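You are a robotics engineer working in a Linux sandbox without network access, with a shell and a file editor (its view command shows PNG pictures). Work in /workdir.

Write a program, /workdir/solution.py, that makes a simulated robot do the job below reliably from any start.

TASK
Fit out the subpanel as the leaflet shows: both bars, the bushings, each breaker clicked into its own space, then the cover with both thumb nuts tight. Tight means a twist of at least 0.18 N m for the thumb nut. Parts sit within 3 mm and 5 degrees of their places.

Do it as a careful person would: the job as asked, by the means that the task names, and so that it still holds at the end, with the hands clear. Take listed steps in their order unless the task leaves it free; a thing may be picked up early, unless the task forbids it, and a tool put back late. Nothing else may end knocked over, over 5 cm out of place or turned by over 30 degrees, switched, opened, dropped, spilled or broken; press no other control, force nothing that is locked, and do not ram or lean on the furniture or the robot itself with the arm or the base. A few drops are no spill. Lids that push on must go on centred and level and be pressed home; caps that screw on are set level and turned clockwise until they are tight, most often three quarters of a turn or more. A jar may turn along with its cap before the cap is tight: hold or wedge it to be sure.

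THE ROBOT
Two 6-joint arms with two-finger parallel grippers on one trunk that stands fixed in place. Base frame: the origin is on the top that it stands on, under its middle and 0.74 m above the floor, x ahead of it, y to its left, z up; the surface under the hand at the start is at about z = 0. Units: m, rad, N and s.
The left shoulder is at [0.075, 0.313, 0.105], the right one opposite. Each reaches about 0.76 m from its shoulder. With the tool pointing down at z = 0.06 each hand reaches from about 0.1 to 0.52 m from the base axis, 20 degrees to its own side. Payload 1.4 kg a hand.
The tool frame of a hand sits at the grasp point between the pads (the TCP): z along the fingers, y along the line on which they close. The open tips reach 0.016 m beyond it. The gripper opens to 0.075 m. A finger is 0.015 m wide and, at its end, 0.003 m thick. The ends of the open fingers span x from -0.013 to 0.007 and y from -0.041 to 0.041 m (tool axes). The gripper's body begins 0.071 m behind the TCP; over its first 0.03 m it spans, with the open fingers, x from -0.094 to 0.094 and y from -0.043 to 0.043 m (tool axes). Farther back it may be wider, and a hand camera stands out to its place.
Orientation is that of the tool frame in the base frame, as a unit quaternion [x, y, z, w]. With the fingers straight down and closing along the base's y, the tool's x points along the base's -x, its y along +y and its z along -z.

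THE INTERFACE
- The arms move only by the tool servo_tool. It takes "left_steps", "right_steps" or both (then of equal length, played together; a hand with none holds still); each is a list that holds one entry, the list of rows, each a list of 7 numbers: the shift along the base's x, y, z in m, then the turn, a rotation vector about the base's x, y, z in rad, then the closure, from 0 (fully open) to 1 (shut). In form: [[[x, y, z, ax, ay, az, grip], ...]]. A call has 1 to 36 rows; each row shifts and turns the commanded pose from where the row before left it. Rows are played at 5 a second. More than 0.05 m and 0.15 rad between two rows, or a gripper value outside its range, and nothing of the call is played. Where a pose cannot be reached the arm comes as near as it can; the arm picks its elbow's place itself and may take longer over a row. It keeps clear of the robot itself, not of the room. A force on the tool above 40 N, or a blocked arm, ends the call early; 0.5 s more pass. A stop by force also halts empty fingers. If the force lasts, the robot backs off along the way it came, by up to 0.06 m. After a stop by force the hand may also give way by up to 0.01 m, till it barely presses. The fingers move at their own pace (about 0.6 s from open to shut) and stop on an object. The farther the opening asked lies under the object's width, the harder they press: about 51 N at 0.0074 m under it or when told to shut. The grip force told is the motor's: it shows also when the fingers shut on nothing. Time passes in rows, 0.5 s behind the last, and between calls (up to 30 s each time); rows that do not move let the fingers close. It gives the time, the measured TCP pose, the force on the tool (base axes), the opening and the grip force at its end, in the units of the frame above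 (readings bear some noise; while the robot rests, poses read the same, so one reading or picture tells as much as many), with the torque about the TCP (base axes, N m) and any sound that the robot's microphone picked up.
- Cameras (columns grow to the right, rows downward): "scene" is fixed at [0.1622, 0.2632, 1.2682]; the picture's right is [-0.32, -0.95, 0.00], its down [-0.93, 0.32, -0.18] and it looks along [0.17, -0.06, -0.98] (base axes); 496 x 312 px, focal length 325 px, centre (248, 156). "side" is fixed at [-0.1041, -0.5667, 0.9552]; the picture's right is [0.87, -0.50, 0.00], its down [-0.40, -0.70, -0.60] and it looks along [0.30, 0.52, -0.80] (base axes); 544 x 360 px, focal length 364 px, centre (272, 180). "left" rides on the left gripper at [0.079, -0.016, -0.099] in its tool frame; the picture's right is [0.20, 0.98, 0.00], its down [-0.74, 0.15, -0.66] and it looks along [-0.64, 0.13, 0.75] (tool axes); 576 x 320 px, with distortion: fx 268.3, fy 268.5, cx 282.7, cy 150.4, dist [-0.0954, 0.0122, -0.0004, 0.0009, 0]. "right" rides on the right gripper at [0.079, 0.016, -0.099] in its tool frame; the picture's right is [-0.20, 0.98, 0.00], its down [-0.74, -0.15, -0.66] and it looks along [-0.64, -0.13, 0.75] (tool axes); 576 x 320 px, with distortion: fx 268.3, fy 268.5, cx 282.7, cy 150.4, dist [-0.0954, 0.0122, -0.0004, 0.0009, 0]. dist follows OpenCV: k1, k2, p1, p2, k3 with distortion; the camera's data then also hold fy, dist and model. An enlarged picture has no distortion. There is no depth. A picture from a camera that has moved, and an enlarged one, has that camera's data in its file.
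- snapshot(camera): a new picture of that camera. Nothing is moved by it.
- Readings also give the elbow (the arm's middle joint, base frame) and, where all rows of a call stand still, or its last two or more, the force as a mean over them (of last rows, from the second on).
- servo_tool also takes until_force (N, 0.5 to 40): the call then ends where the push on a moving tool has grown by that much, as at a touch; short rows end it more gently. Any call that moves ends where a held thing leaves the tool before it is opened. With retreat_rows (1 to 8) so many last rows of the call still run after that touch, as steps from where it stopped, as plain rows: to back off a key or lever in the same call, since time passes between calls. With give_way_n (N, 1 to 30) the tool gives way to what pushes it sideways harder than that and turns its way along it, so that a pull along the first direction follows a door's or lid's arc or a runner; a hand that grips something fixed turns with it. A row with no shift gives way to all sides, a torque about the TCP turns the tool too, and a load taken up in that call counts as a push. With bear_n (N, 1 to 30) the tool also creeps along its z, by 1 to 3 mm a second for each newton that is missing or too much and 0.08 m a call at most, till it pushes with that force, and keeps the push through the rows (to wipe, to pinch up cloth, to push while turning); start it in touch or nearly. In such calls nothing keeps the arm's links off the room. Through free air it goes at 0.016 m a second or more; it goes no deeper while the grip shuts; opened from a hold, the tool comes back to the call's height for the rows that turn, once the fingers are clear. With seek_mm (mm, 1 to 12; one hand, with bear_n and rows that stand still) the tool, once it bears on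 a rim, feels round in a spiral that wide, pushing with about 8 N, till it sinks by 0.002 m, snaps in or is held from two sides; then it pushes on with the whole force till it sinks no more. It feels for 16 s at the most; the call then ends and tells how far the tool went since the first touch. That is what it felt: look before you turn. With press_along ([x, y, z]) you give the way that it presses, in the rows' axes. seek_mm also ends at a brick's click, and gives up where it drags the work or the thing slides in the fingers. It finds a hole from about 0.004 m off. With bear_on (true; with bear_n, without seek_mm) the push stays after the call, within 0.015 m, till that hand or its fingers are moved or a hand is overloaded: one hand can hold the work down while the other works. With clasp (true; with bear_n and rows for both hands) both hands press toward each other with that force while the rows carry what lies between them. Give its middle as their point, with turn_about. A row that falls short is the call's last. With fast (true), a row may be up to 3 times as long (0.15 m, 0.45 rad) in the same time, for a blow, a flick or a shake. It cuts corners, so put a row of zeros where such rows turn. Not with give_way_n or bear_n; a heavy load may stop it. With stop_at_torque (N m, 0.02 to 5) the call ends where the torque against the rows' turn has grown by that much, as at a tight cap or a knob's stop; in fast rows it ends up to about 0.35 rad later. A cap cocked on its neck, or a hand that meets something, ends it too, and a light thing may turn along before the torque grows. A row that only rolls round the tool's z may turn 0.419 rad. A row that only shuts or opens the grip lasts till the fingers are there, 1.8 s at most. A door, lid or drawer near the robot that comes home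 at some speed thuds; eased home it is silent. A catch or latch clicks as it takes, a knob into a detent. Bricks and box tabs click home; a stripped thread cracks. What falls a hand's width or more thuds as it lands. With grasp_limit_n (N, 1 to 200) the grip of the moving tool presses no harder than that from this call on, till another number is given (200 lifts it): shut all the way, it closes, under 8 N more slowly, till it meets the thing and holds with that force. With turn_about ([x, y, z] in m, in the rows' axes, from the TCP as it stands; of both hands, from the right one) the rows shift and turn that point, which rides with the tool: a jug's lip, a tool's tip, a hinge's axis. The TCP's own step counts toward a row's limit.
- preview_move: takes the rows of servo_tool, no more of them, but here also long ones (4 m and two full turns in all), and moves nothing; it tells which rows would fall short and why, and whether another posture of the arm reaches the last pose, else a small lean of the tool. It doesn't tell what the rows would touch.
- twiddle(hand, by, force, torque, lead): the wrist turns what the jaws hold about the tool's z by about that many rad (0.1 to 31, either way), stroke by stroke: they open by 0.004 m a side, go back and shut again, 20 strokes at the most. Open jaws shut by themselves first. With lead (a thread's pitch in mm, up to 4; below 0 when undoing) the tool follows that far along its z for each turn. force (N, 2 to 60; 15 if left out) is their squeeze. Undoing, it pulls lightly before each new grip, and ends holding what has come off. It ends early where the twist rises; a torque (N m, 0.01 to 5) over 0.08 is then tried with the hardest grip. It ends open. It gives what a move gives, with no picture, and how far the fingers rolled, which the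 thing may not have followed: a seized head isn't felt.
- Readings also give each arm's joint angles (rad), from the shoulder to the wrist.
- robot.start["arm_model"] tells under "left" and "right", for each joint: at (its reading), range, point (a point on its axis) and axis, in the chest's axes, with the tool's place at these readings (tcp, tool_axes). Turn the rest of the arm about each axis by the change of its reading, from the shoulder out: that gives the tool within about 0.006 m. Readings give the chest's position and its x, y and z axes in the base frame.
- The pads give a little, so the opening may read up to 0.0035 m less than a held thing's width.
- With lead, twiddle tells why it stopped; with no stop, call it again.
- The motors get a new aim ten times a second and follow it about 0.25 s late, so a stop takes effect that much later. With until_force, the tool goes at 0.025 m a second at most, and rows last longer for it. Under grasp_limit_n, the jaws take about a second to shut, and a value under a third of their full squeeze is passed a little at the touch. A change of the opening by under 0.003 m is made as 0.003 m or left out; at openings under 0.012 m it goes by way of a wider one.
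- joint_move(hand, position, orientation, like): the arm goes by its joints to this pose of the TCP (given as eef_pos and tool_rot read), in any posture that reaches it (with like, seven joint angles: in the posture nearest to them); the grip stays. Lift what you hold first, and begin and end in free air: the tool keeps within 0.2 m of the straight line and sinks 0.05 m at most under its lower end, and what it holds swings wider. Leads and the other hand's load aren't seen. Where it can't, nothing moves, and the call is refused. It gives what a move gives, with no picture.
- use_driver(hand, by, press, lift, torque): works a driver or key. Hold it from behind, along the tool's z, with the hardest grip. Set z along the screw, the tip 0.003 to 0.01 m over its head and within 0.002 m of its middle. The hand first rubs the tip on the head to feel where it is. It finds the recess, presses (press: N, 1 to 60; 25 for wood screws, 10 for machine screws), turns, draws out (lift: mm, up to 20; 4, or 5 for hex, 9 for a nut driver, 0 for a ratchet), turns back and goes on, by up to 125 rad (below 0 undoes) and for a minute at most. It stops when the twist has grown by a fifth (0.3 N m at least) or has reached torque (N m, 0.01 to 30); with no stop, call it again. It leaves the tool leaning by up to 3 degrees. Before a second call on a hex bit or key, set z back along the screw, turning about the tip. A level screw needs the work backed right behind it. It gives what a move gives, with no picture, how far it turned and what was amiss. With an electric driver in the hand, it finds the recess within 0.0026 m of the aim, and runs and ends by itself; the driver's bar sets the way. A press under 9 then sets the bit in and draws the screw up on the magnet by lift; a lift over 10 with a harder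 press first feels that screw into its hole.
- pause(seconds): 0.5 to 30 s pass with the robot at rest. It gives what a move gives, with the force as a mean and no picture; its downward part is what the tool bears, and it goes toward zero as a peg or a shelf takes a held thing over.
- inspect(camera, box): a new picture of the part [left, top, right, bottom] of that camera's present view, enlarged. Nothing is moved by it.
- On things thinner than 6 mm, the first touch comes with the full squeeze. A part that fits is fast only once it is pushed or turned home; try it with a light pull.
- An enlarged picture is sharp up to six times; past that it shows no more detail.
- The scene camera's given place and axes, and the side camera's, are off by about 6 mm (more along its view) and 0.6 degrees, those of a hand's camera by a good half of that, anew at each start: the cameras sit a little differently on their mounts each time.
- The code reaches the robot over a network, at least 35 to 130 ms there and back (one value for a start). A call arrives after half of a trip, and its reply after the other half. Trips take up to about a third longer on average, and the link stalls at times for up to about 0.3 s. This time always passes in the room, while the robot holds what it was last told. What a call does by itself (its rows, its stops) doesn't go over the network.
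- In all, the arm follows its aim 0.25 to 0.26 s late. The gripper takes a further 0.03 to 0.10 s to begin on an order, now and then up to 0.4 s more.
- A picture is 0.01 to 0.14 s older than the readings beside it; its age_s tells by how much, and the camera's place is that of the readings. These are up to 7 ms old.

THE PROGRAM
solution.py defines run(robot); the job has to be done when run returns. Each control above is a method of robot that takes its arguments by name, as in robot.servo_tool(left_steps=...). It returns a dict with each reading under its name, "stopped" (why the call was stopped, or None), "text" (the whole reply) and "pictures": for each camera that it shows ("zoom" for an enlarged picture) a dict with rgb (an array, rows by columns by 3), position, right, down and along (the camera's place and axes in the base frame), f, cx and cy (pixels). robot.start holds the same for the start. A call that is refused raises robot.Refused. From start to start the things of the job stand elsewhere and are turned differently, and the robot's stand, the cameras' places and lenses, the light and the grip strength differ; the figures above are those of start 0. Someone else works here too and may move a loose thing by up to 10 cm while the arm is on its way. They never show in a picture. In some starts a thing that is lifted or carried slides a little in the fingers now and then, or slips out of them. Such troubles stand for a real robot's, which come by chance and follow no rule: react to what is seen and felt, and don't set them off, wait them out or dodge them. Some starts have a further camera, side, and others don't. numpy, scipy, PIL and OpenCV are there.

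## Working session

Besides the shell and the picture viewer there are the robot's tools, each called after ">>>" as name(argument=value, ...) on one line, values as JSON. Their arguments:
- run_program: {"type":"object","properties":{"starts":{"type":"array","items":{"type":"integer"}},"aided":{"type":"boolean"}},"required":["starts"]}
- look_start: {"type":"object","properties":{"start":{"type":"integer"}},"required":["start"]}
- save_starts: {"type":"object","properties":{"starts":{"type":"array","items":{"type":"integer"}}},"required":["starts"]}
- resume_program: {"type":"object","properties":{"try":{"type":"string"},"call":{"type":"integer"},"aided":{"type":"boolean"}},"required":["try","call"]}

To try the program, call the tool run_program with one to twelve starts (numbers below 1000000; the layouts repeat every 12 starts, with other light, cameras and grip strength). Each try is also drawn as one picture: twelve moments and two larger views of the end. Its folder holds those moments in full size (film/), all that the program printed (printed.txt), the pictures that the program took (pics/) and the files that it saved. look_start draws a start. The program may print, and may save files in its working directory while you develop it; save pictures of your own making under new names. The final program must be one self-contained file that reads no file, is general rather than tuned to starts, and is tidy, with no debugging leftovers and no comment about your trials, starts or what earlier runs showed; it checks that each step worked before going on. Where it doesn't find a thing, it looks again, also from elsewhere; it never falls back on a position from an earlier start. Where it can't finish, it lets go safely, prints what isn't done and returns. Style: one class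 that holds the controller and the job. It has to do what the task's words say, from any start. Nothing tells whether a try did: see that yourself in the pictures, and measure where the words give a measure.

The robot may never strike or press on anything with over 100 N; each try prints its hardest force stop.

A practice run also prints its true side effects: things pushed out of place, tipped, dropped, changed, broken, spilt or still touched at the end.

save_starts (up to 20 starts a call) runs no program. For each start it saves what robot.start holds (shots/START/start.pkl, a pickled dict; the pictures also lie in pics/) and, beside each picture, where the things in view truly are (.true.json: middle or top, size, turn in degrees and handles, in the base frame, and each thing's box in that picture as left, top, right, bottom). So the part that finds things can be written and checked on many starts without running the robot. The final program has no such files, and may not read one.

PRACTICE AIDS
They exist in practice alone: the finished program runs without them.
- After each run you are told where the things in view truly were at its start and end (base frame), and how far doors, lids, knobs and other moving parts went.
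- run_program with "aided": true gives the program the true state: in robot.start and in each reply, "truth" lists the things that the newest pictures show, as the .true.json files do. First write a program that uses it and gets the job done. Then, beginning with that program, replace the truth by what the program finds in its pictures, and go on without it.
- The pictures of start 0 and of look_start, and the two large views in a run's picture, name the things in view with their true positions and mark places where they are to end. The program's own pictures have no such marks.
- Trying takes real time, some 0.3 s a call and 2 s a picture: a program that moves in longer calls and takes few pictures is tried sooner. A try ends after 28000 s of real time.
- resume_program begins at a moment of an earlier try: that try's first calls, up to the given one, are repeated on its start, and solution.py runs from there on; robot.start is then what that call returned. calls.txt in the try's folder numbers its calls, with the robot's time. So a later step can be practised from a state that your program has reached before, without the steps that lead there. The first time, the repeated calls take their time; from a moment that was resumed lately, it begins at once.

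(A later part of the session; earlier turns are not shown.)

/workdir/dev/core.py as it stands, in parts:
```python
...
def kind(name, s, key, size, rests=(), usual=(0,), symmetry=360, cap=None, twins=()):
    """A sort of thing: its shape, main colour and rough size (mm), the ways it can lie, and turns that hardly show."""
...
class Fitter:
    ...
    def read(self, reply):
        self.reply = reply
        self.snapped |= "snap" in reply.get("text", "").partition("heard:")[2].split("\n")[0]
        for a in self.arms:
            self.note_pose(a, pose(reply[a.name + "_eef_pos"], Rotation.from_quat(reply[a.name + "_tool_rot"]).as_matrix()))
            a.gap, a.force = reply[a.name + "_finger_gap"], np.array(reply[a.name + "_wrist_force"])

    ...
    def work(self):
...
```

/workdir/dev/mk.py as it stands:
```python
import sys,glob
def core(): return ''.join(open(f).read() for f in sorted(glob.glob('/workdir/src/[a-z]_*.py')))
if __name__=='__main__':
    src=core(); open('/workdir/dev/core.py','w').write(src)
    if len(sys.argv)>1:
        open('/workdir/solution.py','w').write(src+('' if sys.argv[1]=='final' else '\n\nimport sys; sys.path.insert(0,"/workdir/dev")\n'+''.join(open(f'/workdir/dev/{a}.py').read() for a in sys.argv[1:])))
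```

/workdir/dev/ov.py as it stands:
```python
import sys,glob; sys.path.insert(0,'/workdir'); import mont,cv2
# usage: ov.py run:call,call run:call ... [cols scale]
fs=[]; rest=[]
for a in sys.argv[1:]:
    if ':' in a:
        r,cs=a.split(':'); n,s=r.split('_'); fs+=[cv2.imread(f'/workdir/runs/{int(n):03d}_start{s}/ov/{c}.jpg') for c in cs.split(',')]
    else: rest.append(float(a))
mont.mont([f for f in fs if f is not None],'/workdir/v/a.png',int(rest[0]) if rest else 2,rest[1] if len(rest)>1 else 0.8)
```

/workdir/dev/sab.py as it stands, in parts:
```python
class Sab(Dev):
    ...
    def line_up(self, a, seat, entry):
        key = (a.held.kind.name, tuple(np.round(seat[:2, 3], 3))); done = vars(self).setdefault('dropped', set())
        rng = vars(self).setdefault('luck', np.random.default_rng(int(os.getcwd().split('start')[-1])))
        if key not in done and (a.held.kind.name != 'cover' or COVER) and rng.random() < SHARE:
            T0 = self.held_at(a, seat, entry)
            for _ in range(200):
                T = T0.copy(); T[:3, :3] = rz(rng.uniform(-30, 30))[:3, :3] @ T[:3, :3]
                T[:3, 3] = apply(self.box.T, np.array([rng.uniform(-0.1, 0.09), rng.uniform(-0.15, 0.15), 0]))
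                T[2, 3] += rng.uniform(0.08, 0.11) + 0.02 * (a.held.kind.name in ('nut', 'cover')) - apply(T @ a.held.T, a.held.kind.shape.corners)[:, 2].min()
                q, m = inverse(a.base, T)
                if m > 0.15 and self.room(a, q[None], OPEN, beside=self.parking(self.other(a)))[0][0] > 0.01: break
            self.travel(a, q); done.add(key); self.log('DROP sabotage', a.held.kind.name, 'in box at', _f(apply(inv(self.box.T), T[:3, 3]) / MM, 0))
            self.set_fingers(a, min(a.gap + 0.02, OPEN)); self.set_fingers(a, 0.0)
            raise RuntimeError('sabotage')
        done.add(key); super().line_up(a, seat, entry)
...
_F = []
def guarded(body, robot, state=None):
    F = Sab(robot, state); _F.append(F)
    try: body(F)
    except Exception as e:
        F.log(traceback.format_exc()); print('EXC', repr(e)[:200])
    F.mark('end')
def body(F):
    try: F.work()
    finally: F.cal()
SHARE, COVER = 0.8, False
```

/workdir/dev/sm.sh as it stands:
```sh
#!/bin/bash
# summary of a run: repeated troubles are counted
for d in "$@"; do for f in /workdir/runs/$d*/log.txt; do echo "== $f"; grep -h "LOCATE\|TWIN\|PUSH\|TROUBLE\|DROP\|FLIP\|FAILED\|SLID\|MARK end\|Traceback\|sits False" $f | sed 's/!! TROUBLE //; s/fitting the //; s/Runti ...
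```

>>> run_program(starts=[200,207])

```text
start 200: the program ran to its end; ended at 1424 s after 1028 calls; force stops 0; side effects: none; picture: runs/044_start200/film.png
truly, at the start (base frame, m): neutral bar middle [0.527, 0.785, 0.008], turned -132.0 degrees; ground bar middle [0.578, 0.688, 0.008], turned 2.0 degrees; cable bushing middle [0.492, 0.27, 0.013], turned 132.0 degrees; cable bushing middle [0.474, 0.669, 0.013], turned 177.0 degrees; cable bushing middle [0.424, 0.529, 0.013], turned 108.0 degrees; subpanel cover middle [0.28, 0.672, 0.023], turned -92.0 degrees; orange double breaker middle [0.035, -0.111, 0.025], turned -111.0 degrees; yellow breaker middle [0.447, 0.376, 0.012], turned 3.0 degrees; white breaker middle [0.13, 0.049, 0.012], turned -55.0 degrees; blue breaker middle [0.331, -0.159, 0.012], turned -147.0 degrees; yellow breaker middle [0.308, 0.103, 0.012], turned 82.0 degrees; yellow breaker middle [0.427, 0.173, 0.012], turned -89.0 degrees; white breaker middle [0.409, 0.041, 0.012], turned -91.0 degrees; thumb nut middle [0.319, 0.179, 0.008], turned 0.0 degrees; thumb nut middle [0.309, 0.026, 0.008], turned 150.0 degrees; cable staple carton middle [0.67, -0.15, 0.035], turned -99.0 degrees
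truly, at the end (base frame, m): neutral bar middle [0.243, 0.407, 0.034], turned -90.0 degrees; ground bar middle [0.243, 0.292, 0.034], turned 90.0 degrees; cable bushing middle [0.202, 0.42, 0.049], turned -90.0 degrees; cable bushing middle [0.201, 0.28, 0.049], turned 90.0 degrees; cable bushing middle [0.201, 0.35, 0.049], turned 90.0 degrees; subpanel cover middle [0.296, 0.35, 0.073], turned -90.0 degrees; orange double breaker middle [0.321, 0.426, 0.047], turned -90.0 degrees; yellow breaker middle [0.321, 0.286, 0.047], turned -90.0 degrees; white breaker middle [0.321, 0.363, 0.047], turned -90.0 degrees; blue breaker middle [0.321, 0.337, 0.047], turned -90.0 degrees; yellow breaker middle [0.321, 0.388, 0.047], turned -90.0 degrees; yellow breaker middle [0.321, 0.312, 0.047], turned -90.0 degrees; white breaker middle [0.321, 0.261, 0.047], turned -90.0 degrees; thumb nut middle [0.26, 0.476, 0.072], turned -141.0 degrees; thumb nut middle [0.26, 0.224, 0.072], turned -91.0 degrees
fitting the ground bar: the ground bar is not where it was
fitting the ground bar: the ground bar is not where it was
fitting the bushing: the bushing is not where it was
The subpanel is fitted out.

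start 207: the program ran to its end; ended at 1368 s after 978 calls; force stops 0; side effects: none; picture: runs/044_start207/film.png
truly, at the start (base frame, m): neutral bar middle [0.534, 0.368, 0.008], turned 103.0 degrees; ground bar middle [0.537, 0.525, 0.008], turned 130.0 degrees; cable bushing middle [0.317, 0.323, 0.013], turned -128.0 degrees; cable bushing middle [0.455, 0.23, 0.013], turned 176.0 degrees; cable bushing middle [0.519, 0.181, 0.013], turned -113.0 degrees; subpanel cover middle [0.295, 0.536, 0.023], turned -134.0 degrees; orange double breaker middle [0.355, -0.218, 0.025], turned 88.0 degrees; yellow breaker middle [0.129, 0.07, 0.012], turned -168.0 degrees; white breaker middle [0.428, 0.035, 0.012], turned 55.0 degrees; blue breaker middle [0.46, -0.089, 0.012], turned 91.0 degrees; yellow breaker middle [0.214, -0.349, 0.012], turned 161.0 degrees; yellow breaker middle [0.429, 0.138, 0.012], turned -124.0 degrees; white breaker middle [0.125, -0.105, 0.012], turned 156.0 degrees; thumb nut middle [0.452, -0.219, 0.008], turned 157.0 degrees; thumb nut middle [0.284, -0.087, 0.008], turned -52.0 degrees; cable staple carton middle [0.67, -0.35, 0.035], turned -99.0 degrees
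truly, at the end (base frame, m): neutral bar middle [0.244, 0.209, 0.034], turned -90.0 degrees; ground bar middle [0.243, 0.093, 0.034], turned 90.0 degrees; cable bushing middle [0.202, 0.08, 0.049], turned 90.0 degrees; cable bushing middle [0.202, 0.22, 0.049], turned 90.0 degrees; cable bushing middle [0.201, 0.15, 0.049], turned -90.0 degrees; subpanel cover middle [0.294, 0.149, 0.073], turned -90.0 degrees; orange double breaker middle [0.321, 0.226, 0.047], turned -90.0 degrees; yellow breaker middle [0.321, 0.112, 0.047], turned -90.0 degrees; white breaker middle [0.321, 0.061, 0.047], turned -90.0 degrees; blue breaker middle [0.321, 0.137, 0.047], turned -90.0 degrees; yellow breaker middle [0.321, 0.188, 0.047], turned -89.0 degrees; yellow breaker middle [0.321, 0.087, 0.047], turned -90.0 degrees; white breaker middle [0.321, 0.163, 0.047], turned -90.0 degrees; thumb nut middle [0.26, 0.024, 0.072], turned 12.0 degrees; thumb nut middle [0.26, 0.276, 0.072], turned 76.0 degrees
The subpanel is fitted out.
```

View /workdir/runs/044_start200/film.png

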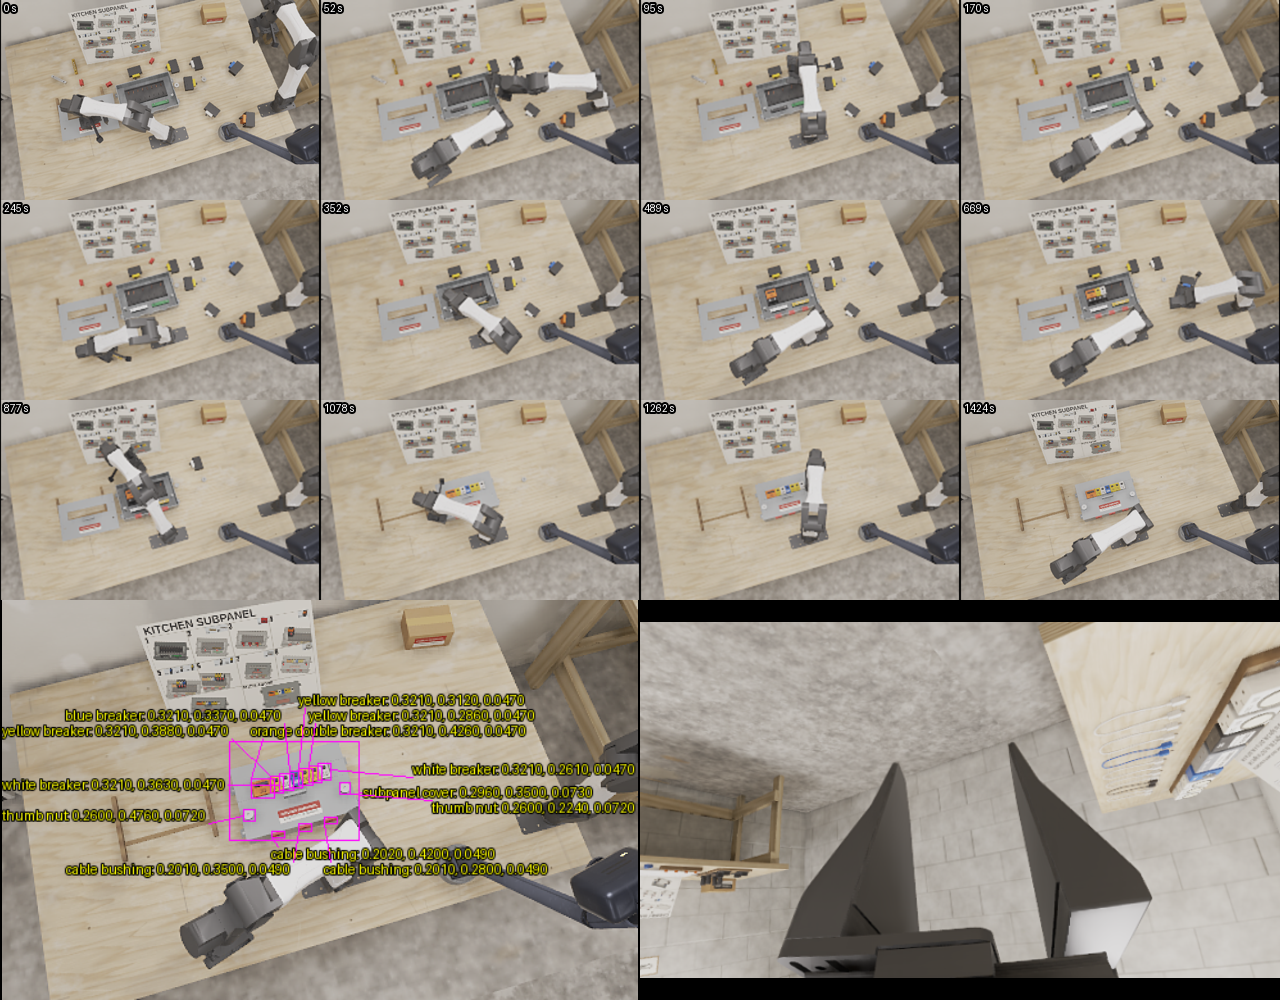

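```bash
cd /workdir/dev; python3 - <<'E'
s=open('sab.py').read()
s=s.replace("and (a.held.kind.name != 'cover' or COVER) and rng.random() < SHARE:","and rng.random() < SHARE[_START // 1000].get(a.held.kind.family, 0):")
s=s.replace("F = Sab(robot, state); _F.append(F)","F = (Sab if _START >= 1000 else Dev)(robot, state); _F.append(F)")
s=s.replace("def body(F):\n    try: F.work()","_go_on = body\ndef body(F):\n    if _START < 1000: return _go_on(F)\n    try: F.work()")
s=s.replace("SHARE, COVER = 0.8, False","_START = int(os.getcwd().split('start')[-1])\nSHARE = {1: dict(breaker=0.5, bushing=0.2, nut=0.6), 2: dict(cover=1, nut=0.6), 3: dict(bar=1, bushing=0.6)}")
open('sab.py','w').write(s)
E
python3 mk.py harness full sab
```

```text
(no output)
```

>>> run_program(starts=[202,210,203,1000,1008,1013], aided=true)

```text
start 202: the program ran to its end; ended at 2273 s after 1583 calls; force stops 0; side effects: none; picture: runs/045_start202/film.png
truly, at the start (base frame, m): neutral bar middle [0.352, 0.245, 0.008], turned 142.0 degrees; ground bar middle [0.574, -0.039, 0.008], turned -7.0 degrees; cable bushing middle [0.511, 0.014, 0.013], turned 105.0 degrees; cable bushing middle [0.42, -0.367, 0.013], turned -109.0 degrees; cable bushing middle [0.449, -0.287, 0.013], turned 121.0 degrees; subpanel cover middle [0.235, 0.011, 0.02], turned -167.0 degrees; orange double breaker middle [0.212, -0.808, 0.025], turned -131.0 degrees; yellow breaker middle [0.292, -0.503, 0.012], turned 175.0 degrees; white breaker middle [0.396, -0.644, 0.012], turned 84.0 degrees; blue breaker middle [0.296, -0.595, 0.012], turned 98.0 degrees; yellow breaker middle [0.355, -0.799, 0.012], turned -64.0 degrees; yellow breaker middle [0.117, -0.697, 0.012],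 turned 175.0 degrees; white breaker middle [0.099, -0.557, 0.012], turned -104.0 degrees; thumb nut middle [0.123, -0.373, 0.008], turned 149.0 degrees; thumb nut middle [0.43, -0.487, 0.008], turned 102.0 degrees
truly, at the end (base frame, m): 
FAILED fitting the nut
The subpanel is fitted out.

start 210: the program ran to its end; ended at 1747 s after 1395 calls; force stops 0; side effects: none; picture: runs/045_start210/film.png
truly, at the start (base frame, m): neutral bar middle [0.502, 0.138, 0.008], turned 57.0 degrees; ground bar middle [0.463, -0.038, 0.008], turned 64.0 degrees; cable bushing middle [0.476, -0.119, 0.013], turned 19.0 degrees; cable bushing middle [0.366, -0.263, 0.013], turned 85.0 degrees; cable bushing middle [0.226, -0.515, 0.013], turned -162.0 degrees; subpanel cover middle [0.293, 0.085, 0.023], turned -79.0 degrees; orange double breaker middle [0.417, -0.632, 0.025], turned 132.0 degrees; yellow breaker middle [0.302, -0.532, 0.012], turned 93.0 degrees; white breaker middle [0.1, -0.556, 0.012], turned 120.0 degrees; blue breaker middle [0.175, -0.733, 0.012], turned -163.0 degrees; yellow breaker middle [0.301, -0.715, 0.012], turned -174.0 degrees; yellow breaker middle [0.441, -0.284, 0.012], turned -57.0 degrees; white breaker middle [0.425, -0.464, 0.012], turned 102.0 degrees; thumb nut middle [0.495, -0.644, 0.008], turned -115.0 degrees; thumb nut middle [0.404, -0.751, 0.008], turned 138.0 degrees
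truly, at the end (base frame, m): neutral bar middle [0.194, -0.243, 0.034], turned -90.0 degrees; ground bar middle [0.194, -0.357, 0.034], turned 90.0 degrees; cable bushing middle [0.151, -0.37, 0.049], turned -89.0 degrees; cable bushing middle [0.151, -0.3, 0.049], turned 90.0 degrees; cable bushing middle [0.152, -0.23, 0.049], turned 90.0 degrees; subpanel cover middle [0.245, -0.3, 0.073], turned -90.0 degrees; orange double breaker middle [0.271, -0.224, 0.047], turned -90.0 degrees; yellow breaker middle [0.271, -0.338, 0.047], turned -90.0 degrees; white breaker middle [0.271, -0.389, 0.047], turned -90.0 degrees; blue breaker middle [0.271, -0.313, 0.047], turned -90.0 degrees; yellow breaker middle [0.271, -0.363, 0.047], turned -90.0 degrees; yellow breaker middle [0.271, -0.262, 0.047], turned -90.0 degrees; white breaker middle [0.271, -0.287, 0.047], turned -90.0 degrees; thumb nut middle [0.21, -0.174, 0.072], turned -173.0 degrees; thumb nut middle [0.21, -0.426, 0.072], turned 154.0 degrees
The subpanel is fitted out.

start 203: the program ran to its end; ended at 1393 s after 1009 calls; force stops 0; side effects: none; picture: runs/045_start203/film.png
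truly, at the start (base frame, m): neutral bar middle [0.453, 0.635, 0.008], turned 100.0 degrees; ground bar middle [0.522, 0.712, 0.008], turned 67.0 degrees; cable bushing middle [0.436, 0.326, 0.013], turned -112.0 degrees; cable bushing middle [0.559, 0.577, 0.013], turned 2.0 degrees; cable bushing middle [0.446, 0.527, 0.013], turned -49.0 degrees; subpanel cover middle [0.225, 0.568, 0.023], turned -110.0 degrees; orange double breaker middle [0.425, 0.145, 0.025], turned -32.0 degrees; yellow breaker middle [0.045, -0.129, 0.012], turned -172.0 degrees; white breaker middle [0.246, -0.153, 0.012], turned 9.0 degrees; blue breaker middle [0.31, -0.193, 0.012], turned -82.0 degrees; yellow breaker middle [0.193, -0.366, 0.012], turned 71.0 degrees; yellow breaker middle [0.464, -0.079, 0.012], turned 60.0 degrees; white breaker middle [0.367, -0.356, 0.012], turned 171.0 degrees; thumb nut middle [0.307, -0.08, 0.008], turned 75.0 degrees; thumb nut middle [0.441, 0.031, 0.008], turned 74.0 degrees; cable staple carton middle [0.62, -0.3, 0.035], turned -99.0 degrees
truly, at the end (base frame, m): neutral bar middle [0.193, 0.259, 0.034], turned 90.0 degrees; ground bar middle [0.193, 0.142, 0.034], turned -90.0 degrees; cable bushing middle [0.152, 0.27, 0.049], turned -90.0 degrees; cable bushing middle [0.152, 0.13, 0.049], turned -90.0 degrees; cable bushing middle [0.152, 0.2, 0.049], turned 90.0 degrees; subpanel cover middle [0.246, 0.199, 0.073], turned -90.0 degrees; orange double breaker middle [0.271, 0.276, 0.047], turned -90.0 degrees; yellow breaker middle [0.271, 0.238, 0.047], turned -90.0 degrees; white breaker middle [0.271, 0.213, 0.047], turned -90.0 degrees; blue breaker middle [0.271, 0.187, 0.047], turned -90.0 degrees; yellow breaker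 middle [0.271, 0.137, 0.047], turned -90.0 degrees; yellow breaker middle [0.271, 0.162, 0.047], turned -90.0 degrees; white breaker middle [0.271, 0.111, 0.047], turned -90.0 degrees; thumb nut middle [0.21, 0.326, 0.072], turned -149.0 degrees; thumb nut middle [0.21, 0.074, 0.072], turned 56.0 degrees
The subpanel is fitted out.

start 1000: the program ran to its end; ended at 261 s after 127 calls; force stops 0; side effects: none; picture: runs/045_start1000/film.png
truly, at the start (base frame, m): neutral bar middle [0.479, 0.205, 0.008], turned 137.0 degrees; ground bar middle [0.573, 0.001, 0.008], turned -132.0 degrees; cable bushing middle [0.404, -0.226, 0.013], turned -79.0 degrees; cable bushing middle [0.463, -0.38, 0.013], turned 79.0 degrees; cable bushing middle [0.298, -0.529, 0.013], turned -107.0 degrees; subpanel cover middle [0.368, 0.081, 0.019], turned -4.0 degrees; orange double breaker middle [0.052, -0.497, 0.025], turned 60.0 degrees; yellow breaker middle [0.198, -0.499, 0.013], turned -73.0 degrees; white breaker middle [0.184, -0.632, 0.012], turned -153.0 degrees; blue breaker middle [0.391, -0.488, 0.012], turned 48.0 degrees; yellow breaker middle [0.312, -0.669, 0.012], turned -86.0 degrees; yellow breaker middle [0.165, -0.854, 0.012], turned 143.0 degrees; white breaker middle [0.338, -0.826, 0.012], turned -142.0 degrees; thumb nut middle [0.071, -0.644, 0.008], turned 68.0 degrees; thumb nut middle [0.39, -0.571, 0.008], turned -138.0 degrees; leaflet middle [0.612, -0.313, 0.133], turned -85.0 degrees
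truly, at the end (base frame, m): neutral bar middle [0.479, 0.205, 0.008], turned 137.0 degrees; ground bar middle [0.573, 0.001, 0.008], turned -132.0 degrees; cable bushing middle [0.404, -0.226, 0.013], turned -79.0 degrees; cable bushing middle [0.463, -0.38, 0.013], turned 79.0 degrees; cable bushing middle [0.298, -0.529, 0.013], turned -107.0 degrees; subpanel cover middle [0.368, 0.081, 0.019], turned -4.0 degrees; orange double breaker middle [0.052, -0.497, 0.025], turned 60.0 degrees; yellow breaker middle [0.198, -0.499, 0.013], turned -73.0 degrees; white breaker middle [0.184, -0.632, 0.012], turned -153.0 degrees; blue breaker middle [0.391, -0.488, 0.012], turned 48.0 degrees; yellow breaker middle [0.312, -0.669, 0.012], turned -86.0 degrees; yellow breaker middle [0.165, -0.854, 0.012], turned 143.0 degrees; white breaker middle [0.338, -0.826, 0.012], turned -142.0 degrees; thumb nut middle [0.071, -0.644, 0.008], turned 68.0 degrees; thumb nut middle [0.39, -0.571, 0.008], turned -138.0 degrees
Not done: fitting the neutral bar, fitting the ground bar, fitting the bushing, fitting the bushing, fitting the bushing, fitting the orange breaker, fitting the yellow breaker, fitting the white breaker, fitting the blue breaker, fitting the yellow breaker, fitting the yellow breaker, fitting the white breaker, fitting the cover, fitting the nut, tightening the nut, fitting the nut, tightening the nut

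start 1008: the program ran to its end; ended at 1867 s after 1298 calls; force stops 0; side effects: none; picture: runs/045_start1008/film.png
truly, at the start (base frame, m): neutral bar middle [0.49, 0.297, 0.008], turned -96.0 degrees; ground bar middle [0.596, 0.421, 0.008], turned -112.0 degrees; cable bushing middle [0.636, 0.502, 0.013], turned 3.0 degrees; cable bushing middle [0.408, 0.335, 0.013], turned 31.0 degrees; cable bushing middle [0.435, 0.181, 0.013], turned -93.0 degrees; subpanel cover middle [0.355, 0.546, 0.021], turned -97.0 degrees; orange double breaker middle [0.419, -0.171, 0.025], turned -139.0 degrees; yellow breaker middle [0.207, -0.182, 0.012], turned 104.0 degrees; white breaker middle [0.496, 0.021, 0.012], turned 27.0 degrees; blue breaker middle [0.128, 0.049, 0.012], turned -124.0 degrees; yellow breaker middle [0.274, -0.424, 0.012], turned 107.0 degrees; yellow breaker middle [0.427, 0.043, 0.012], turned 178.0 degrees; white breaker middle [0.51, -0.285, 0.012], turned -170.0 degrees; thumb nut middle [0.098, -0.182, 0.008], turned 163.0 degrees; thumb nut middle [0.502, -0.064, 0.008], turned 101.0 degrees; cable staple carton middle [0.67, -0.35, 0.035], turned -99.0 degrees
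truly, at the end (base frame, m): neutral bar middle [0.245, 0.207, 0.034], turned -90.0 degrees; ground bar middle [0.244, 0.091, 0.034], turned 91.0 degrees; cable bushing middle [0.201, 0.08, 0.049], turned -90.0 degrees; cable bushing middle [0.202, 0.22, 0.049], turned -90.0 degrees; cable bushing middle [0.201, 0.15, 0.049], turned -90.0 degrees; subpanel cover middle [0.294, 0.15, 0.073], turned -90.0 degrees; orange double breaker middle [0.321, 0.226, 0.047], turned -90.0 degrees; yellow breaker middle [0.321, 0.188, 0.047], turned -90.0 degrees; white breaker middle [0.321, 0.061, 0.047], turned -90.0 degrees; blue breaker middle [0.321, 0.137, 0.047], turned -90.0 degrees; yellow breaker middle [0.321, 0.112, 0.047], turned -90.0 degrees; yellow breaker middle [0.321, 0.087, 0.047], turned -90.0 degrees; white breaker middle [0.321, 0.163, 0.047], turned -90.0 degrees; thumb nut middle [0.26, 0.024, 0.072], turned -79.0 degrees; thumb nut middle [0.26, 0.276, 0.072], turned 57.0 degrees
The subpanel is fitted out.

start 1013: the program ran to its end; ended at 485 s after 366 calls; force stops 0; side effects: none; picture: runs/045_start1013/film.png
truly, at the start (base frame, m): neutral bar middle [0.458, -0.16, 0.008], turned 118.0 degrees; ground bar middle [0.551, 0.065, 0.008], turned -98.0 degrees; cable bushing middle [0.444, -0.245, 0.013], turned 2.0 degrees; cable bushing middle [0.479, -0.084, 0.013], turned -41.0 degrees; cable bushing middle [0.301, -0.517, 0.013], turned -69.0 degrees; subpanel cover middle [0.407, 0.174, 0.023], turned -35.0 degrees; orange double breaker middle [0.381, -0.548, 0.025], turned -175.0 degrees; yellow breaker middle [0.482, -0.331, 0.012], turned 105.0 degrees; white breaker middle [0.503, -0.779, 0.012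], turned 31.0 degrees; blue breaker middle [0.261, -0.627, 0.012], turned 36.0 degrees; yellow breaker middle [0.181, -0.86, 0.012], turned 178.0 degrees; yellow breaker middle [0.37, -0.705, 0.012], turned 163.0 degrees; white breaker middle [0.138, -0.706, 0.012], turned 132.0 degrees; thumb nut middle [0.259, -0.866, 0.008], turned -21.0 degrees; thumb nut middle [0.151, -0.524, 0.008], turned -63.0 degrees; leaflet middle [0.662, -0.437, 0.133], turned -94.0 degrees
truly, at the end (base frame, m): neutral bar middle [0.244, -0.242, 0.034], turned -90.0 degrees; ground bar middle [0.243, -0.358, 0.034], turned 90.0 degrees; cable bushing middle [0.201, -0.23, 0.049], turned 90.0 degrees; cable bushing middle [0.202, -0.3, 0.049], turned 90.0 degrees; cable bushing middle [0.201, -0.37, 0.049], turned -90.0 degrees; subpanel cover middle [0.407, 0.174, 0.023], turned -35.0 degrees; orange double breaker middle [-0.037, -0.087, 0.037], turned -104.0 degrees; yellow breaker middle [0.482, -0.331, 0.012], turned 105.0 degrees; white breaker middle [0.503, -0.779, 0.012], turned 31.0 degrees; blue breaker middle [0.261, -0.627, 0.012], turned 36.0 degrees; yellow breaker middle [0.181, -0.86, 0.012], turned 178.0 degrees; yellow breaker middle [0.37, -0.705, 0.012], turned 163.0 degrees; white breaker middle [0.138, -0.706, 0.012], turned 132.0 degrees; thumb nut middle [0.259, -0.866, 0.008], turned -21.0 degrees; thumb nut middle [0.151, -0.524, 0.008], turned -63.0 degrees
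Not done: fitting the orange breaker, fitting the yellow breaker, fitting the white breaker, fitting the blue breaker, fitting the yellow breaker, fitting the yellow breaker, fitting the white breaker, fitting the cover, fitting the nut, tightening the nut, fitting the nut, tightening the nut
```

```bash
cd /workdir/dev; N=16 W=130 ./sm.sh 045
```

```text
== /workdir/runs/045_start1000/log.txt
  84   174 neutral bar ('the neutral bar is not where it was') x4
 125   247 FAILED neutral bar real 310 cpu 104 pics 90 rss 793
 127   261 end real 316 cpu 104 pics 90 rss 793
== /workdir/runs/045_start1008/log.txt
 406   538 DROP sabotage yellow breaker in box at [-21 -53 153]
 408   540 yellow breaker ('sabotage')
 425   559   LOCATE yellow breaker score 3.59 [19 -104 28] up [-0.1 -1.0 -0.1] true-err [1 -1 -3] tilt 108 cpu 5
 440   588   FLIP yellow breaker
 440   588 yellow breaker ('the yellow breaker sits otherwise in the fingers')
 782  1073 DROP sabotage yellow breaker in box at [-34 -81 145]
 784  1075 yellow breaker ('sabotage')
 801  1096   LOCATE yellow breaker score 2.77 [27 -117 43] up [0.7 -0.3 -0.6] true-err [0 -0 -0] tilt 130 cpu 5
 824  1138   FLIP yellow breaker
 918  1264 DROP sabotage white breaker in box at [1 -148 170]
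 920  1266 white breaker ('sabotage')
 937  1294   LOCATE white breaker score 2.68 [61 -71 76] up [-0.4 0.8 -0.5] true-err [1 -0 0] tilt 121 cpu 6
 950  1332   SLID [-6.6 0.6 -7.6][0.0 -5.9 -1.0]
 962  1352 white breaker ('the white breaker is not where it was')
1298  1867 end real 1961 cpu 240 pics 438 rss 799
== /workdir/runs/045_start1013/log.txt
 319   406 DROP sabotage orange breaker in box at [-79 116 170]
 321   408 orange breaker ('sabotage')
 338   430 orange breaker ('the right arm finds no clear way')
 360   459 orange breaker ('the right hand was held up: None')
 362   461 orange breaker ('the right arm finds no clear way') x4
 362   461 FAILED orange breaker real 477 cpu 68 pics 156 rss 793
 366   485 end real 493 cpu 69 pics 156 rss 793
== /workdir/runs/045_start202/log.txt
 160   304   TWIN neutral bar [0.0 0.0 1.0] true-err [-2 -3 2] tilt 0
 218   382   SLID [-1.0 -0.9 16.2][-1.7 3.8 -1.2]
 219   384 DROP ground bar [558 -35 52] box [245 -302] stopped in row 1 (ri of 32
 219   384 ground bar ('the right arm was held up on its way: stopped in row 1 (right hand): the held thing left the tool; the com
 424   644   SLID [1.7 1.5 -22.2][-0.9 0.3 -0.2]
 499   738   SLID [0.0 0.1 -6.8][0.3 0.0 -0.2]
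 642   919 DROP blue breaker [274 -337 196] box [246 -301] stopped in row 21 (r of 25
 642   919 blue breaker ('the right arm was held up on its way: stopped in row 21 (right hand): the held thing left the tool; the 
 659   941   LOCATE blue breaker score 2.92 [31 -67 35] up [-0.0 1.0 -0.0] true-err [2 -1 -1] tilt 90 cpu 6
 671   973 DROP blue breaker [132 -559 127] box [246 -301] stopped in row 26 (r of 27
 671   973 blue breaker ('the right arm was held up on its way: stopped in row 26 (right hand): the held thing left the tool; the 
 760  1088 DROP yellow breaker [177 -622 80] box [246 -301] stopped in row 4 (ri of 4
 760  1088 yellow breaker ('the right hand was held up: stopped in row 4 (right hand): the held thing left the tool; the commanded
 841  1182 DROP yellow breaker [272 -367 124] box [246 -301] stopped in row 17 (r of 17
 841  1182 yellow breaker ('the right arm was held up on its way: stopped in row 17 (right hand): the held thing left the tool; th
 859  1208   LOCATE yellow breaker score 2.63 [-12 -73 61] up [0.4 -0.8 0.5] true-err [1 -4 2] tilt 47 cpu 6
== /workdir/runs/045_start203/log.txt
 111   226   TWIN neutral bar [0.0 0.0 1.0] true-err [-1 -0 4] tilt 0
1009  1393 end real 1485 cpu 148 pics 349 rss 837
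== /workdir/runs/045_start210/log.txt
 116   176 DROP ground bar [455 -129 112] box [243 -302] stopped in row 6 (ri of 27
 116   176 ground bar ('the right arm was held up on its way: stopped in row 6 (right hand): the held thing left the tool; the com
 130   193   TWIN ground bar [-0.0 -1.0 -0.0] true-err [-2 -3 -1] tilt 90
 192   272 ground bar ('the left arm finds no clear way')
 393   505 orange breaker ('the right hand was held up: None')
 531   660   FLIP white breaker
 562   695 DROP white breaker [192 -521 182] box [245 -302] stopped in row 7 (ri of 23
 562   695 white breaker ('the right arm was held up on its way: stopped in row 7 (right hand): the held thing left the tool; the 
 724   890 DROP yellow breaker [332 -567 131] box [245 -302] stopped in row 20 (r of 21
 724   890 yellow breaker ('the right arm was held up on its way: stopped in row 20 (right hand): the held thing left the tool; th
 767   943 DROP yellow breaker [355 -550 172] box [245 -302] stopped in row 7 (ri of 23
 767   943 yellow breaker ('the right arm was held up on its way: stopped in row 7 (right hand): the held thing left the tool; the
 936  1136 DROP white breaker [234 -565 145] box [245 -302] stopped in row 20 (r of 22
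 936  1136 white breaker ('the right arm was held up on its way: stopped in row 20 (right hand): the held thing left the tool; the
1047  1256   SLID [0.9 -0.6 6.7][11.6 15.8 -0.1]
1047  1256 nut ('there is no room to put the nut down')
```

```bash
cd /workdir/runs; grep -v "  mv" 045_start1000/log.txt | sed -n '/STEP fitting the neutral/,$p' | grep "neba\|TAKE\|TROUBLE\|PIC\|ADOPT\|REPLAN" | head -34 | cut -c1-150; grep "ADOPT neu" 045_start1000/log.txt | head -3
```

```text
  81   162 PIC scene f 872
  81   162   obs neba T False n196 m0.84 s0 [0.5 0.7 -0.5][-0.0 -0.0 -0.1] j1.66 sh1.00 true-err [33 229 1] tilt 0
  81   162   ADOPT neutral bar [514 438 18] up [0.0 0.0 -1.0] score 1.94
  81   162   obs neba T True n151 m0.82 s1 [0.5 0.7 -0.5][-0.0 -0.0 -0.0] j1.69 sh1.00 true-err [35 233 1] tilt 0
  81   162 TAKE neutral bar left axis 1  lean 45 [514 438 18]
  84   174 PIC left f 228
  84   174   obs neba T False n172 m0.57 s3 [2.2 -4.1 -1.3][-0.1 0.1 2.4] j0.89 sh0.97 true-err [35 233 1] tilt 0
  84   174 !! TROUBLE fitting the neutral bar RuntimeError('the neutral bar is not where it was')
  95   187 PIC scene f 872
  95   187   obs neba T True n151 m0.83 s1 [0.5 0.8 -0.4][-0.0 0.0 -0.0] j1.70 sh1.00 true-err [35 233 1] tilt 0
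  95   187 TAKE neutral bar left axis 1 odd lean 12 [514 438 18]
  98   198 PIC left f 228
  98   198   obs neba T False n195 m0.53 s21 [12.2 14.4 9.6][1.3 -1.2 2.2] j0.81 sh1.00 true-err [35 233 1] tilt 0
  98   198 !! TROUBLE fitting the neutral bar RuntimeError('the neutral bar is not where it was')
 109   211 PIC scene f 872
 109   211   obs neba T True n151 m0.82 s1 [0.2 0.3 -0.4][-0.0 -0.0 0.0] j1.69 sh1.00 true-err [35 233 1] tilt 0
 109   211 TAKE neutral bar left axis 1 odd lean 36 [514 438 18]
 111   223 PIC left f 228
 111   223   obs neba T False n172 m0.59 s3 [2.6 -4.4 0.8][0.1 -0.1 2.3] j0.98 sh0.96 true-err [35 233 1] tilt 0
 111   223 !! TROUBLE fitting the neutral bar RuntimeError('the neutral bar is not where it was')
 122   236 PIC scene f 872
 122   236   obs neba T True n151 m0.82 s1 [0.5 0.7 -0.4][-0.0 0.0 0.0] j1.68 sh1.00 true-err [35 233 1] tilt 0
 122   236 TAKE neutral bar left axis 1 odd lean 26 [514 438 18]
 125   247 PIC left f 228
 125   247   obs neba T False n195 m0.59 s5 [7.0 3.2 3.4][0.4 -0.4 2.4] j0.96 sh1.00 true-err [35 233 1] tilt 0
 125   247 !! TROUBLE fitting the neutral bar RuntimeError('the neutral bar is not where it was')
  70   144   ADOPT neutral bar [512 434 18] up [-0.0 0.0 -1.0] score 1.91
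  81   162   ADOPT neutral bar [514 438 18] up [0.0 0.0 -1.0] score 1.94
```

```bash
cd /workdir/dev; N=60 W=110 ./sm.sh 045_start202 | tail -n +18; N=60 W=110 ./sm.sh 045_start210 | tail -n +18; grep "DRAG" ../runs/045_start202/log.txt | cut -c1-140
```

```text
1135  1616 nut ('no way was found to fetch a nut')
1152  1636   LOCATE nut score -0.01 [-298 -499 14] up [0.4 0.9 0.1]  cpu 5
1206  1731 nut ('no way was found to fetch a nut')
1223  1751   LOCATE nut score -0.26 [-302 -496 13] up [-0.9 0.4 0.0]  cpu 5
1276  1849 nut ('the right arm finds no clear way')
1302  1891 nut ('no way was found to fetch a nut')
1319  1911   LOCATE nut score -0.26 [-301 -499 11] up [-1.0 -0.2 0.0]  cpu 5
1365  1998 nut ('the right arm finds no clear way')
1375  2002 nut ('no way was found to fetch a nut') x2
1406  2041 nut ('the right arm finds no clear way')
1417  2052 nut ('no way was found to fetch a nut') x4
1480  2134 nut ('the right arm finds no clear way')
1491  2145 nut ('no way was found to fetch a nut')
1506  2163 nut ('the right arm finds no clear way')
1517  2174 nut ('no way was found to fetch a nut') x4
1580  2260 nut ('the right arm finds no clear way')
1580  2260 FAILED nut real 2500 cpu 526 pics 757 rss 797
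1583  2273 end real 2503 cpu 526 pics 757 rss 797
1048  1259 DROP nut [485 -643 50] box [245 -302] stopped in row 1 (ri of 3
1057  1259 nut ('there is no room to put the nut down')
1204  1478 DROP nut [290 -544 70] box [245 -302] stopped in row 18 (r of 18
1204  1478 nut ('the right arm was held up on its way: stopped in row 18 (right hand): the held thing left the
1230  1504   TWIN nut [-0.0 -0.0 -1.0] true-err [-2 -2 -3] tilt 179
1230  1504 nut ('the nut sits otherwise in the fingers')
1395  1747 end real 1902 cpu 197 pics 505 rss 793
  97   208 DRAG nut right [123 -376 -0] [-26 -97 0] z [-0.03 -0.07 -1.00] open 0.0 cost 3.07
 112   244   DRAGGED True [96 -471 0] True
1121  1587 DRAG nut right [120 -386 0] [-26 -97 0] z [-0.16 0.05 -0.99] open 0.075 cost 3.10
1135  1616   DRAGGED True [98 -453 0] True
1191  1704 DRAG nut right [119 -383 0] [-0 -100 0] z [-0.10 0.08 -0.99] open 0.075 cost 3.31
1206  1731   DRAGGED True [118 -455 0] True
1269  1836 DRAG nut right [115 -377 -0] [-0 -100 0] z [0.00 -0.08 -1.00] open 0.0 cost 4.52
1275  1849   DRAGGED True [115 -378 0] False
1275  1849 DRAG nut right [115 -378 0] [-0 -100 0] z [-0.01 -0.26 -0.97] open 0.0 cost 4.83
1287  1862 DRAG nut right [115 -378 0] [-0 -100 0] z [-0.28 0.03 -0.96] open 0.075 cost 4.45
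1302  1891   DRAGGED True [112 -446 0] True
1363  1990 DRAG nut right [113 -377 0] [-0 -100 0] z [-0.01 -0.14 -0.99] open 0.0 cost 4.56
1375  2002   DRAGGED False [113 -377 0] False
1384  2002 DRAG nut right [113 -377 0] [-0 -100 0] z [-0.02 -0.12 -0.99] open 0.0 cost 4.64
1389  2020   DRAGGED True [114 -378 0] False
1389  2020   DRAGGED False [114 -378 0] False
1400  2030 DRAG nut right [114 -378 0] [-0 -100 0] z [0.01 -0.18 -0.98] open 0.0 cost 4.54
1405  2041   DRAGGED True [115 -377 0] False
1405  2041 DRAG nut right [115 -377 0] [-0 -100 0] z [-0.05 -0.04 -1.00] open 0.0 cost 4.75
1417  2052   DRAGGED False [115 -377 0] False
1426  2052 DRAG nut right [115 -377 0] [-0 -100 0] z [-0.03 -0.14 -0.99] open 0.0 cost 4.50
1431  2070   DRAGGED True [114 -377 0] False
1431  2070   DRAGGED False [114 -377 0] False
1442  2081 DRAG nut right [114 -377 0] [-0 -100 0] z [0.01 -0.16 -0.99] open 0.0 cost 4.46
1447  2092   DRAGGED True [115 -377 0] False
1447  2092   DRAGGED False [115 -377 0] False
1458  2102 DRAG nut right [115 -377 0] [-0 -100 0] z [-0.01 -0.19 -0.98] open 0.0 cost 4.54
1463  2113   DRAGGED True [115 -378 0] False
1463  2113   DRAGGED False [115 -378 0] False
1474  2123 DRAG nut right [115 -378 0] [-0 -100 0] z [-0.01 -0.23 -0.97] open 0.0 cost 4.58
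1479  2134   DRAGGED True [114 -377 0] False
1479  2134 DRAG nut right [114 -377 0] [-0 -100 0] z [0.01 -0.04 -1.00] open 0.0 cost 4.44
1491  2145   DRAGGED False [114 -377 0] False
1500  2145 DRAG nut right [114 -377 0] [-0 -100 0] z [-0.06 -0.18 -0.98] open 0.0 cost 4.47
1505  2163   DRAGGED True [114 -377 0] False
1505  2163 DRAG nut right [114 -377 0] [-0 -100 0] z [-0.06 -0.03 -1.00] open 0.0 cost 4.97
1517  2174   DRAGGED False [114 -377 0] False
1526  2174 DRAG nut right [114 -377 0] [-0 -100 0] z [0.01 -0.12 -0.99] open 0.0 cost 4.47
1531  2192   DRAGGED True [115 -377 0] False
1531  2192   DRAGGED False [115 -377 0] False
1542  2203 DRAG nut right [114 -377 0] [-0 -100 0] z [0.02 -0.14 -0.99] open 0.0 cost 4.48
1547  2215   DRAGGED True [115 -377 0] False
1547  2215   DRAGGED False [115 -377 0] False
1558  2226 DRAG nut right [115 -377 0] [-0 -100 0] z [-0.02 -0.12 -0.99] open 0.0 cost 4.43
1563  2238   DRAGGED True [114 -378 0] False
1563  2238   DRAGGED False [114 -378 0] False
1574  2249 DRAG nut right [114 -378 0] [-0 -100 0] z [-0.06 -0.18 -0.98] open 0.0 cost 4.42
1579  2260   DRAGGED True [114 -377 0] False
1579  2260 DRAG nut right [114 -377 0] [-0 -100 0] z [-0.01 0.01 -1.00] open 0.0 cost 4.56
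```

```bash
cd /workdir/runs; awk '$1>=97 && $1<=113 || $1>=1121 && $1<=1136' 045_start202/log.txt | grep "mv\|obs nu\|PIC" | sed 's/miss //' | cut -c1-170; cd ../dev; python3 ov.py 45_202:101,112,1125,1135 2 0.6; cp ../v/a.png ../v/b.png; python3 ov.py 45_1000:84,98 2 0.7
```

```text
  97   208 PIC left f 228
  98   228   mv l 18 [-33.9 551.4 258.1] [0.9 -1.8 0.1][-0.5 -0.1 -0.3] F [0 0 -2] gap 75.0    
  99   229   mv r 1 [-13.5 -562.7 254.7] [0.6 1.1 -0.4][0.1 0.0 -0.1] F [-2 -0 1] gap 0.0    
 101   232   mv r 12 [128.3 -379.9 76.4] [0.8 1.4 0.1][0.7 0.1 0.2] F [-0 -1 1] gap 0.0    
 102   232 PIC right f 228
 102   232   obs nu T True n101 m0.84 s0 [0.3 0.6 0.2][-0.1 0.1 -0.9] j2.11 sh1.00 true-err [0 -3 -0] tilt 0
 103   232 PIC right f 575
 103   232   obs nu T True n101 m0.87 s2 [0.0 0.6 1.1][-0.2 0.3 3.8]  true-err [0 -2 -0] tilt 0
 105   235   mv r 2 [127.9 -381.8 53.7] [0.2 -1.7 0.7][-0.3 -0.3 -0.3] F [0 -2 0] gap 0.0  {'until_force': 22}  
 106   236   mv r 2 [126.8 -379.6 36.1] [0.0 0.6 1.0][-0.2 0.3 0.1] F [1 -0 0] gap 0.0    
 107   237   mv r 4 [127.7 -380.1 32.0] [1.0 0.2 5.0][-0.2 0.1 0.3] F [-0 -0 3] gap 0.0  {'until_force': 7} stopped in row 4 (right hand): the force on the tool changed b
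 108   242   mv r 18 [101.0 -476.0 21.2] [-1.2 0.6 -11.1][0.3 -0.2 -0.4] F [-1 1 0] gap 0.0  {'bear_n': 5, 'press_along': [0, 0, -1]}  
 109   242   mv r 1 [100.4 -475.7 15.6] [-0.7 0.2 -5.7][0.2 0.2 -0.1] F [1 -1 25] gap 0.0    
 110   244   mv r 3 [103.1 -477.0 55.0] [1.6 -1.4 -5.5][-0.1 0.1 0.2] F [-1 -0 -1] gap 0.0    
 111   244   mv r 1 [101.3 -475.2 59.5] [-0.3 0.5 -1.0][-0.2 -0.1 -0.1] F [0 -0 -1] gap 0.0    
 112   244 PIC right f 228
 112   244   obs nu T False n88 m0.04 s2 [-0.1 -10.0 0.2][-0.0 0.0 0.2] j-0.30 sh0.93 true-err [-24 -88 -0] tilt 0
 113   248   mv r 10 [-15.6 -565.2 255.1] [-1.0 -1.1 1.5][-0.2 -0.2 0.0] F [1 0 -2] gap 0.0    
1121  1587 PIC scene f 1042
1122  1602   mv r 13 [151.6 -436.9 72.8] [0.3 -5.5 2.1][-1.3 0.1 -0.5] F [-1 -4 0] gap 35.8    
1123  1603   mv r 1 [150.5 -434.1 71.9] [-1.1 2.8 -1.0][0.6 0.2 0.1] F [1 -0 1] gap 74.8    
1124  1603 PIC right f 228
1125  1603 PIC right f 592
1127  1606   mv r 3 [147.9 -427.3 49.4] [-1.9 1.7 1.2][0.6 0.5 0.1] F [1 0 2] gap 74.8  {'until_force': 22}  
1128  1606   mv r 1 [150.3 -429.0 47.8] [0.5 -0.1 -0.3][0.2 -0.2 0.1] F [-1 1 1] gap 74.8  {'until_force': 22}  
1129  1607   mv r 2 [147.9 -426.1 30.3] [-0.4 0.3 0.3][0.1 -0.2 -0.1] F [0 -0 1] gap 74.8    
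1130  1609   mv r 3 [150.9 -427.0 26.1] [2.9 -0.5 4.2][-0.4 -0.6 -0.1] F [1 -2 2] gap 74.8  {'until_force': 7} stopped in row 3 (right hand): the force on the tool change
1131  1613   mv r 18 [128.7 -494.8 23.6] [3.4 29.6 -4.6][6.9 -2.0 2.6] F [2 7 4] gap 74.4  {'bear_n': 5, 'press_along': [0, 0, -1]}  
1132  1614   mv r 1 [128.3 -490.5 21.9] [-0.5 4.4 -1.9][0.8 -0.2 0.4] F [-4 -2 23] gap 74.2    
1133  1615   mv r 3 [132.6 -501.8 58.2] [-1.3 -3.9 -8.5][-0.7 0.4 0.3] F [-1 -0 -1] gap 74.8    
1134  1616   mv r 1 [132.9 -498.1 68.5] [-0.8 0.0 1.6][-0.1 0.3 -0.2] F [0 0 -1] gap 74.8    
1135  1616 PIC right f 228
1135  1616   obs nu T False n100 m0.07 s0 [-3.5 0.0 0.1][0.0 0.0 -0.1] j-0.19 sh1.00 
1136  1618   mv r 3 [132.1 -497.7 97.2] [-0.7 0.5 -1.2][-0.2 0.1 -0.1] F [0 0 -1] gap 74.8    [ WARN:0@0.007] global loadsave.cpp:275 findDecoder imread_('/workdir/runs/045_start202/ov/101.jpg'): can't open/read file: check file path/integrity
```

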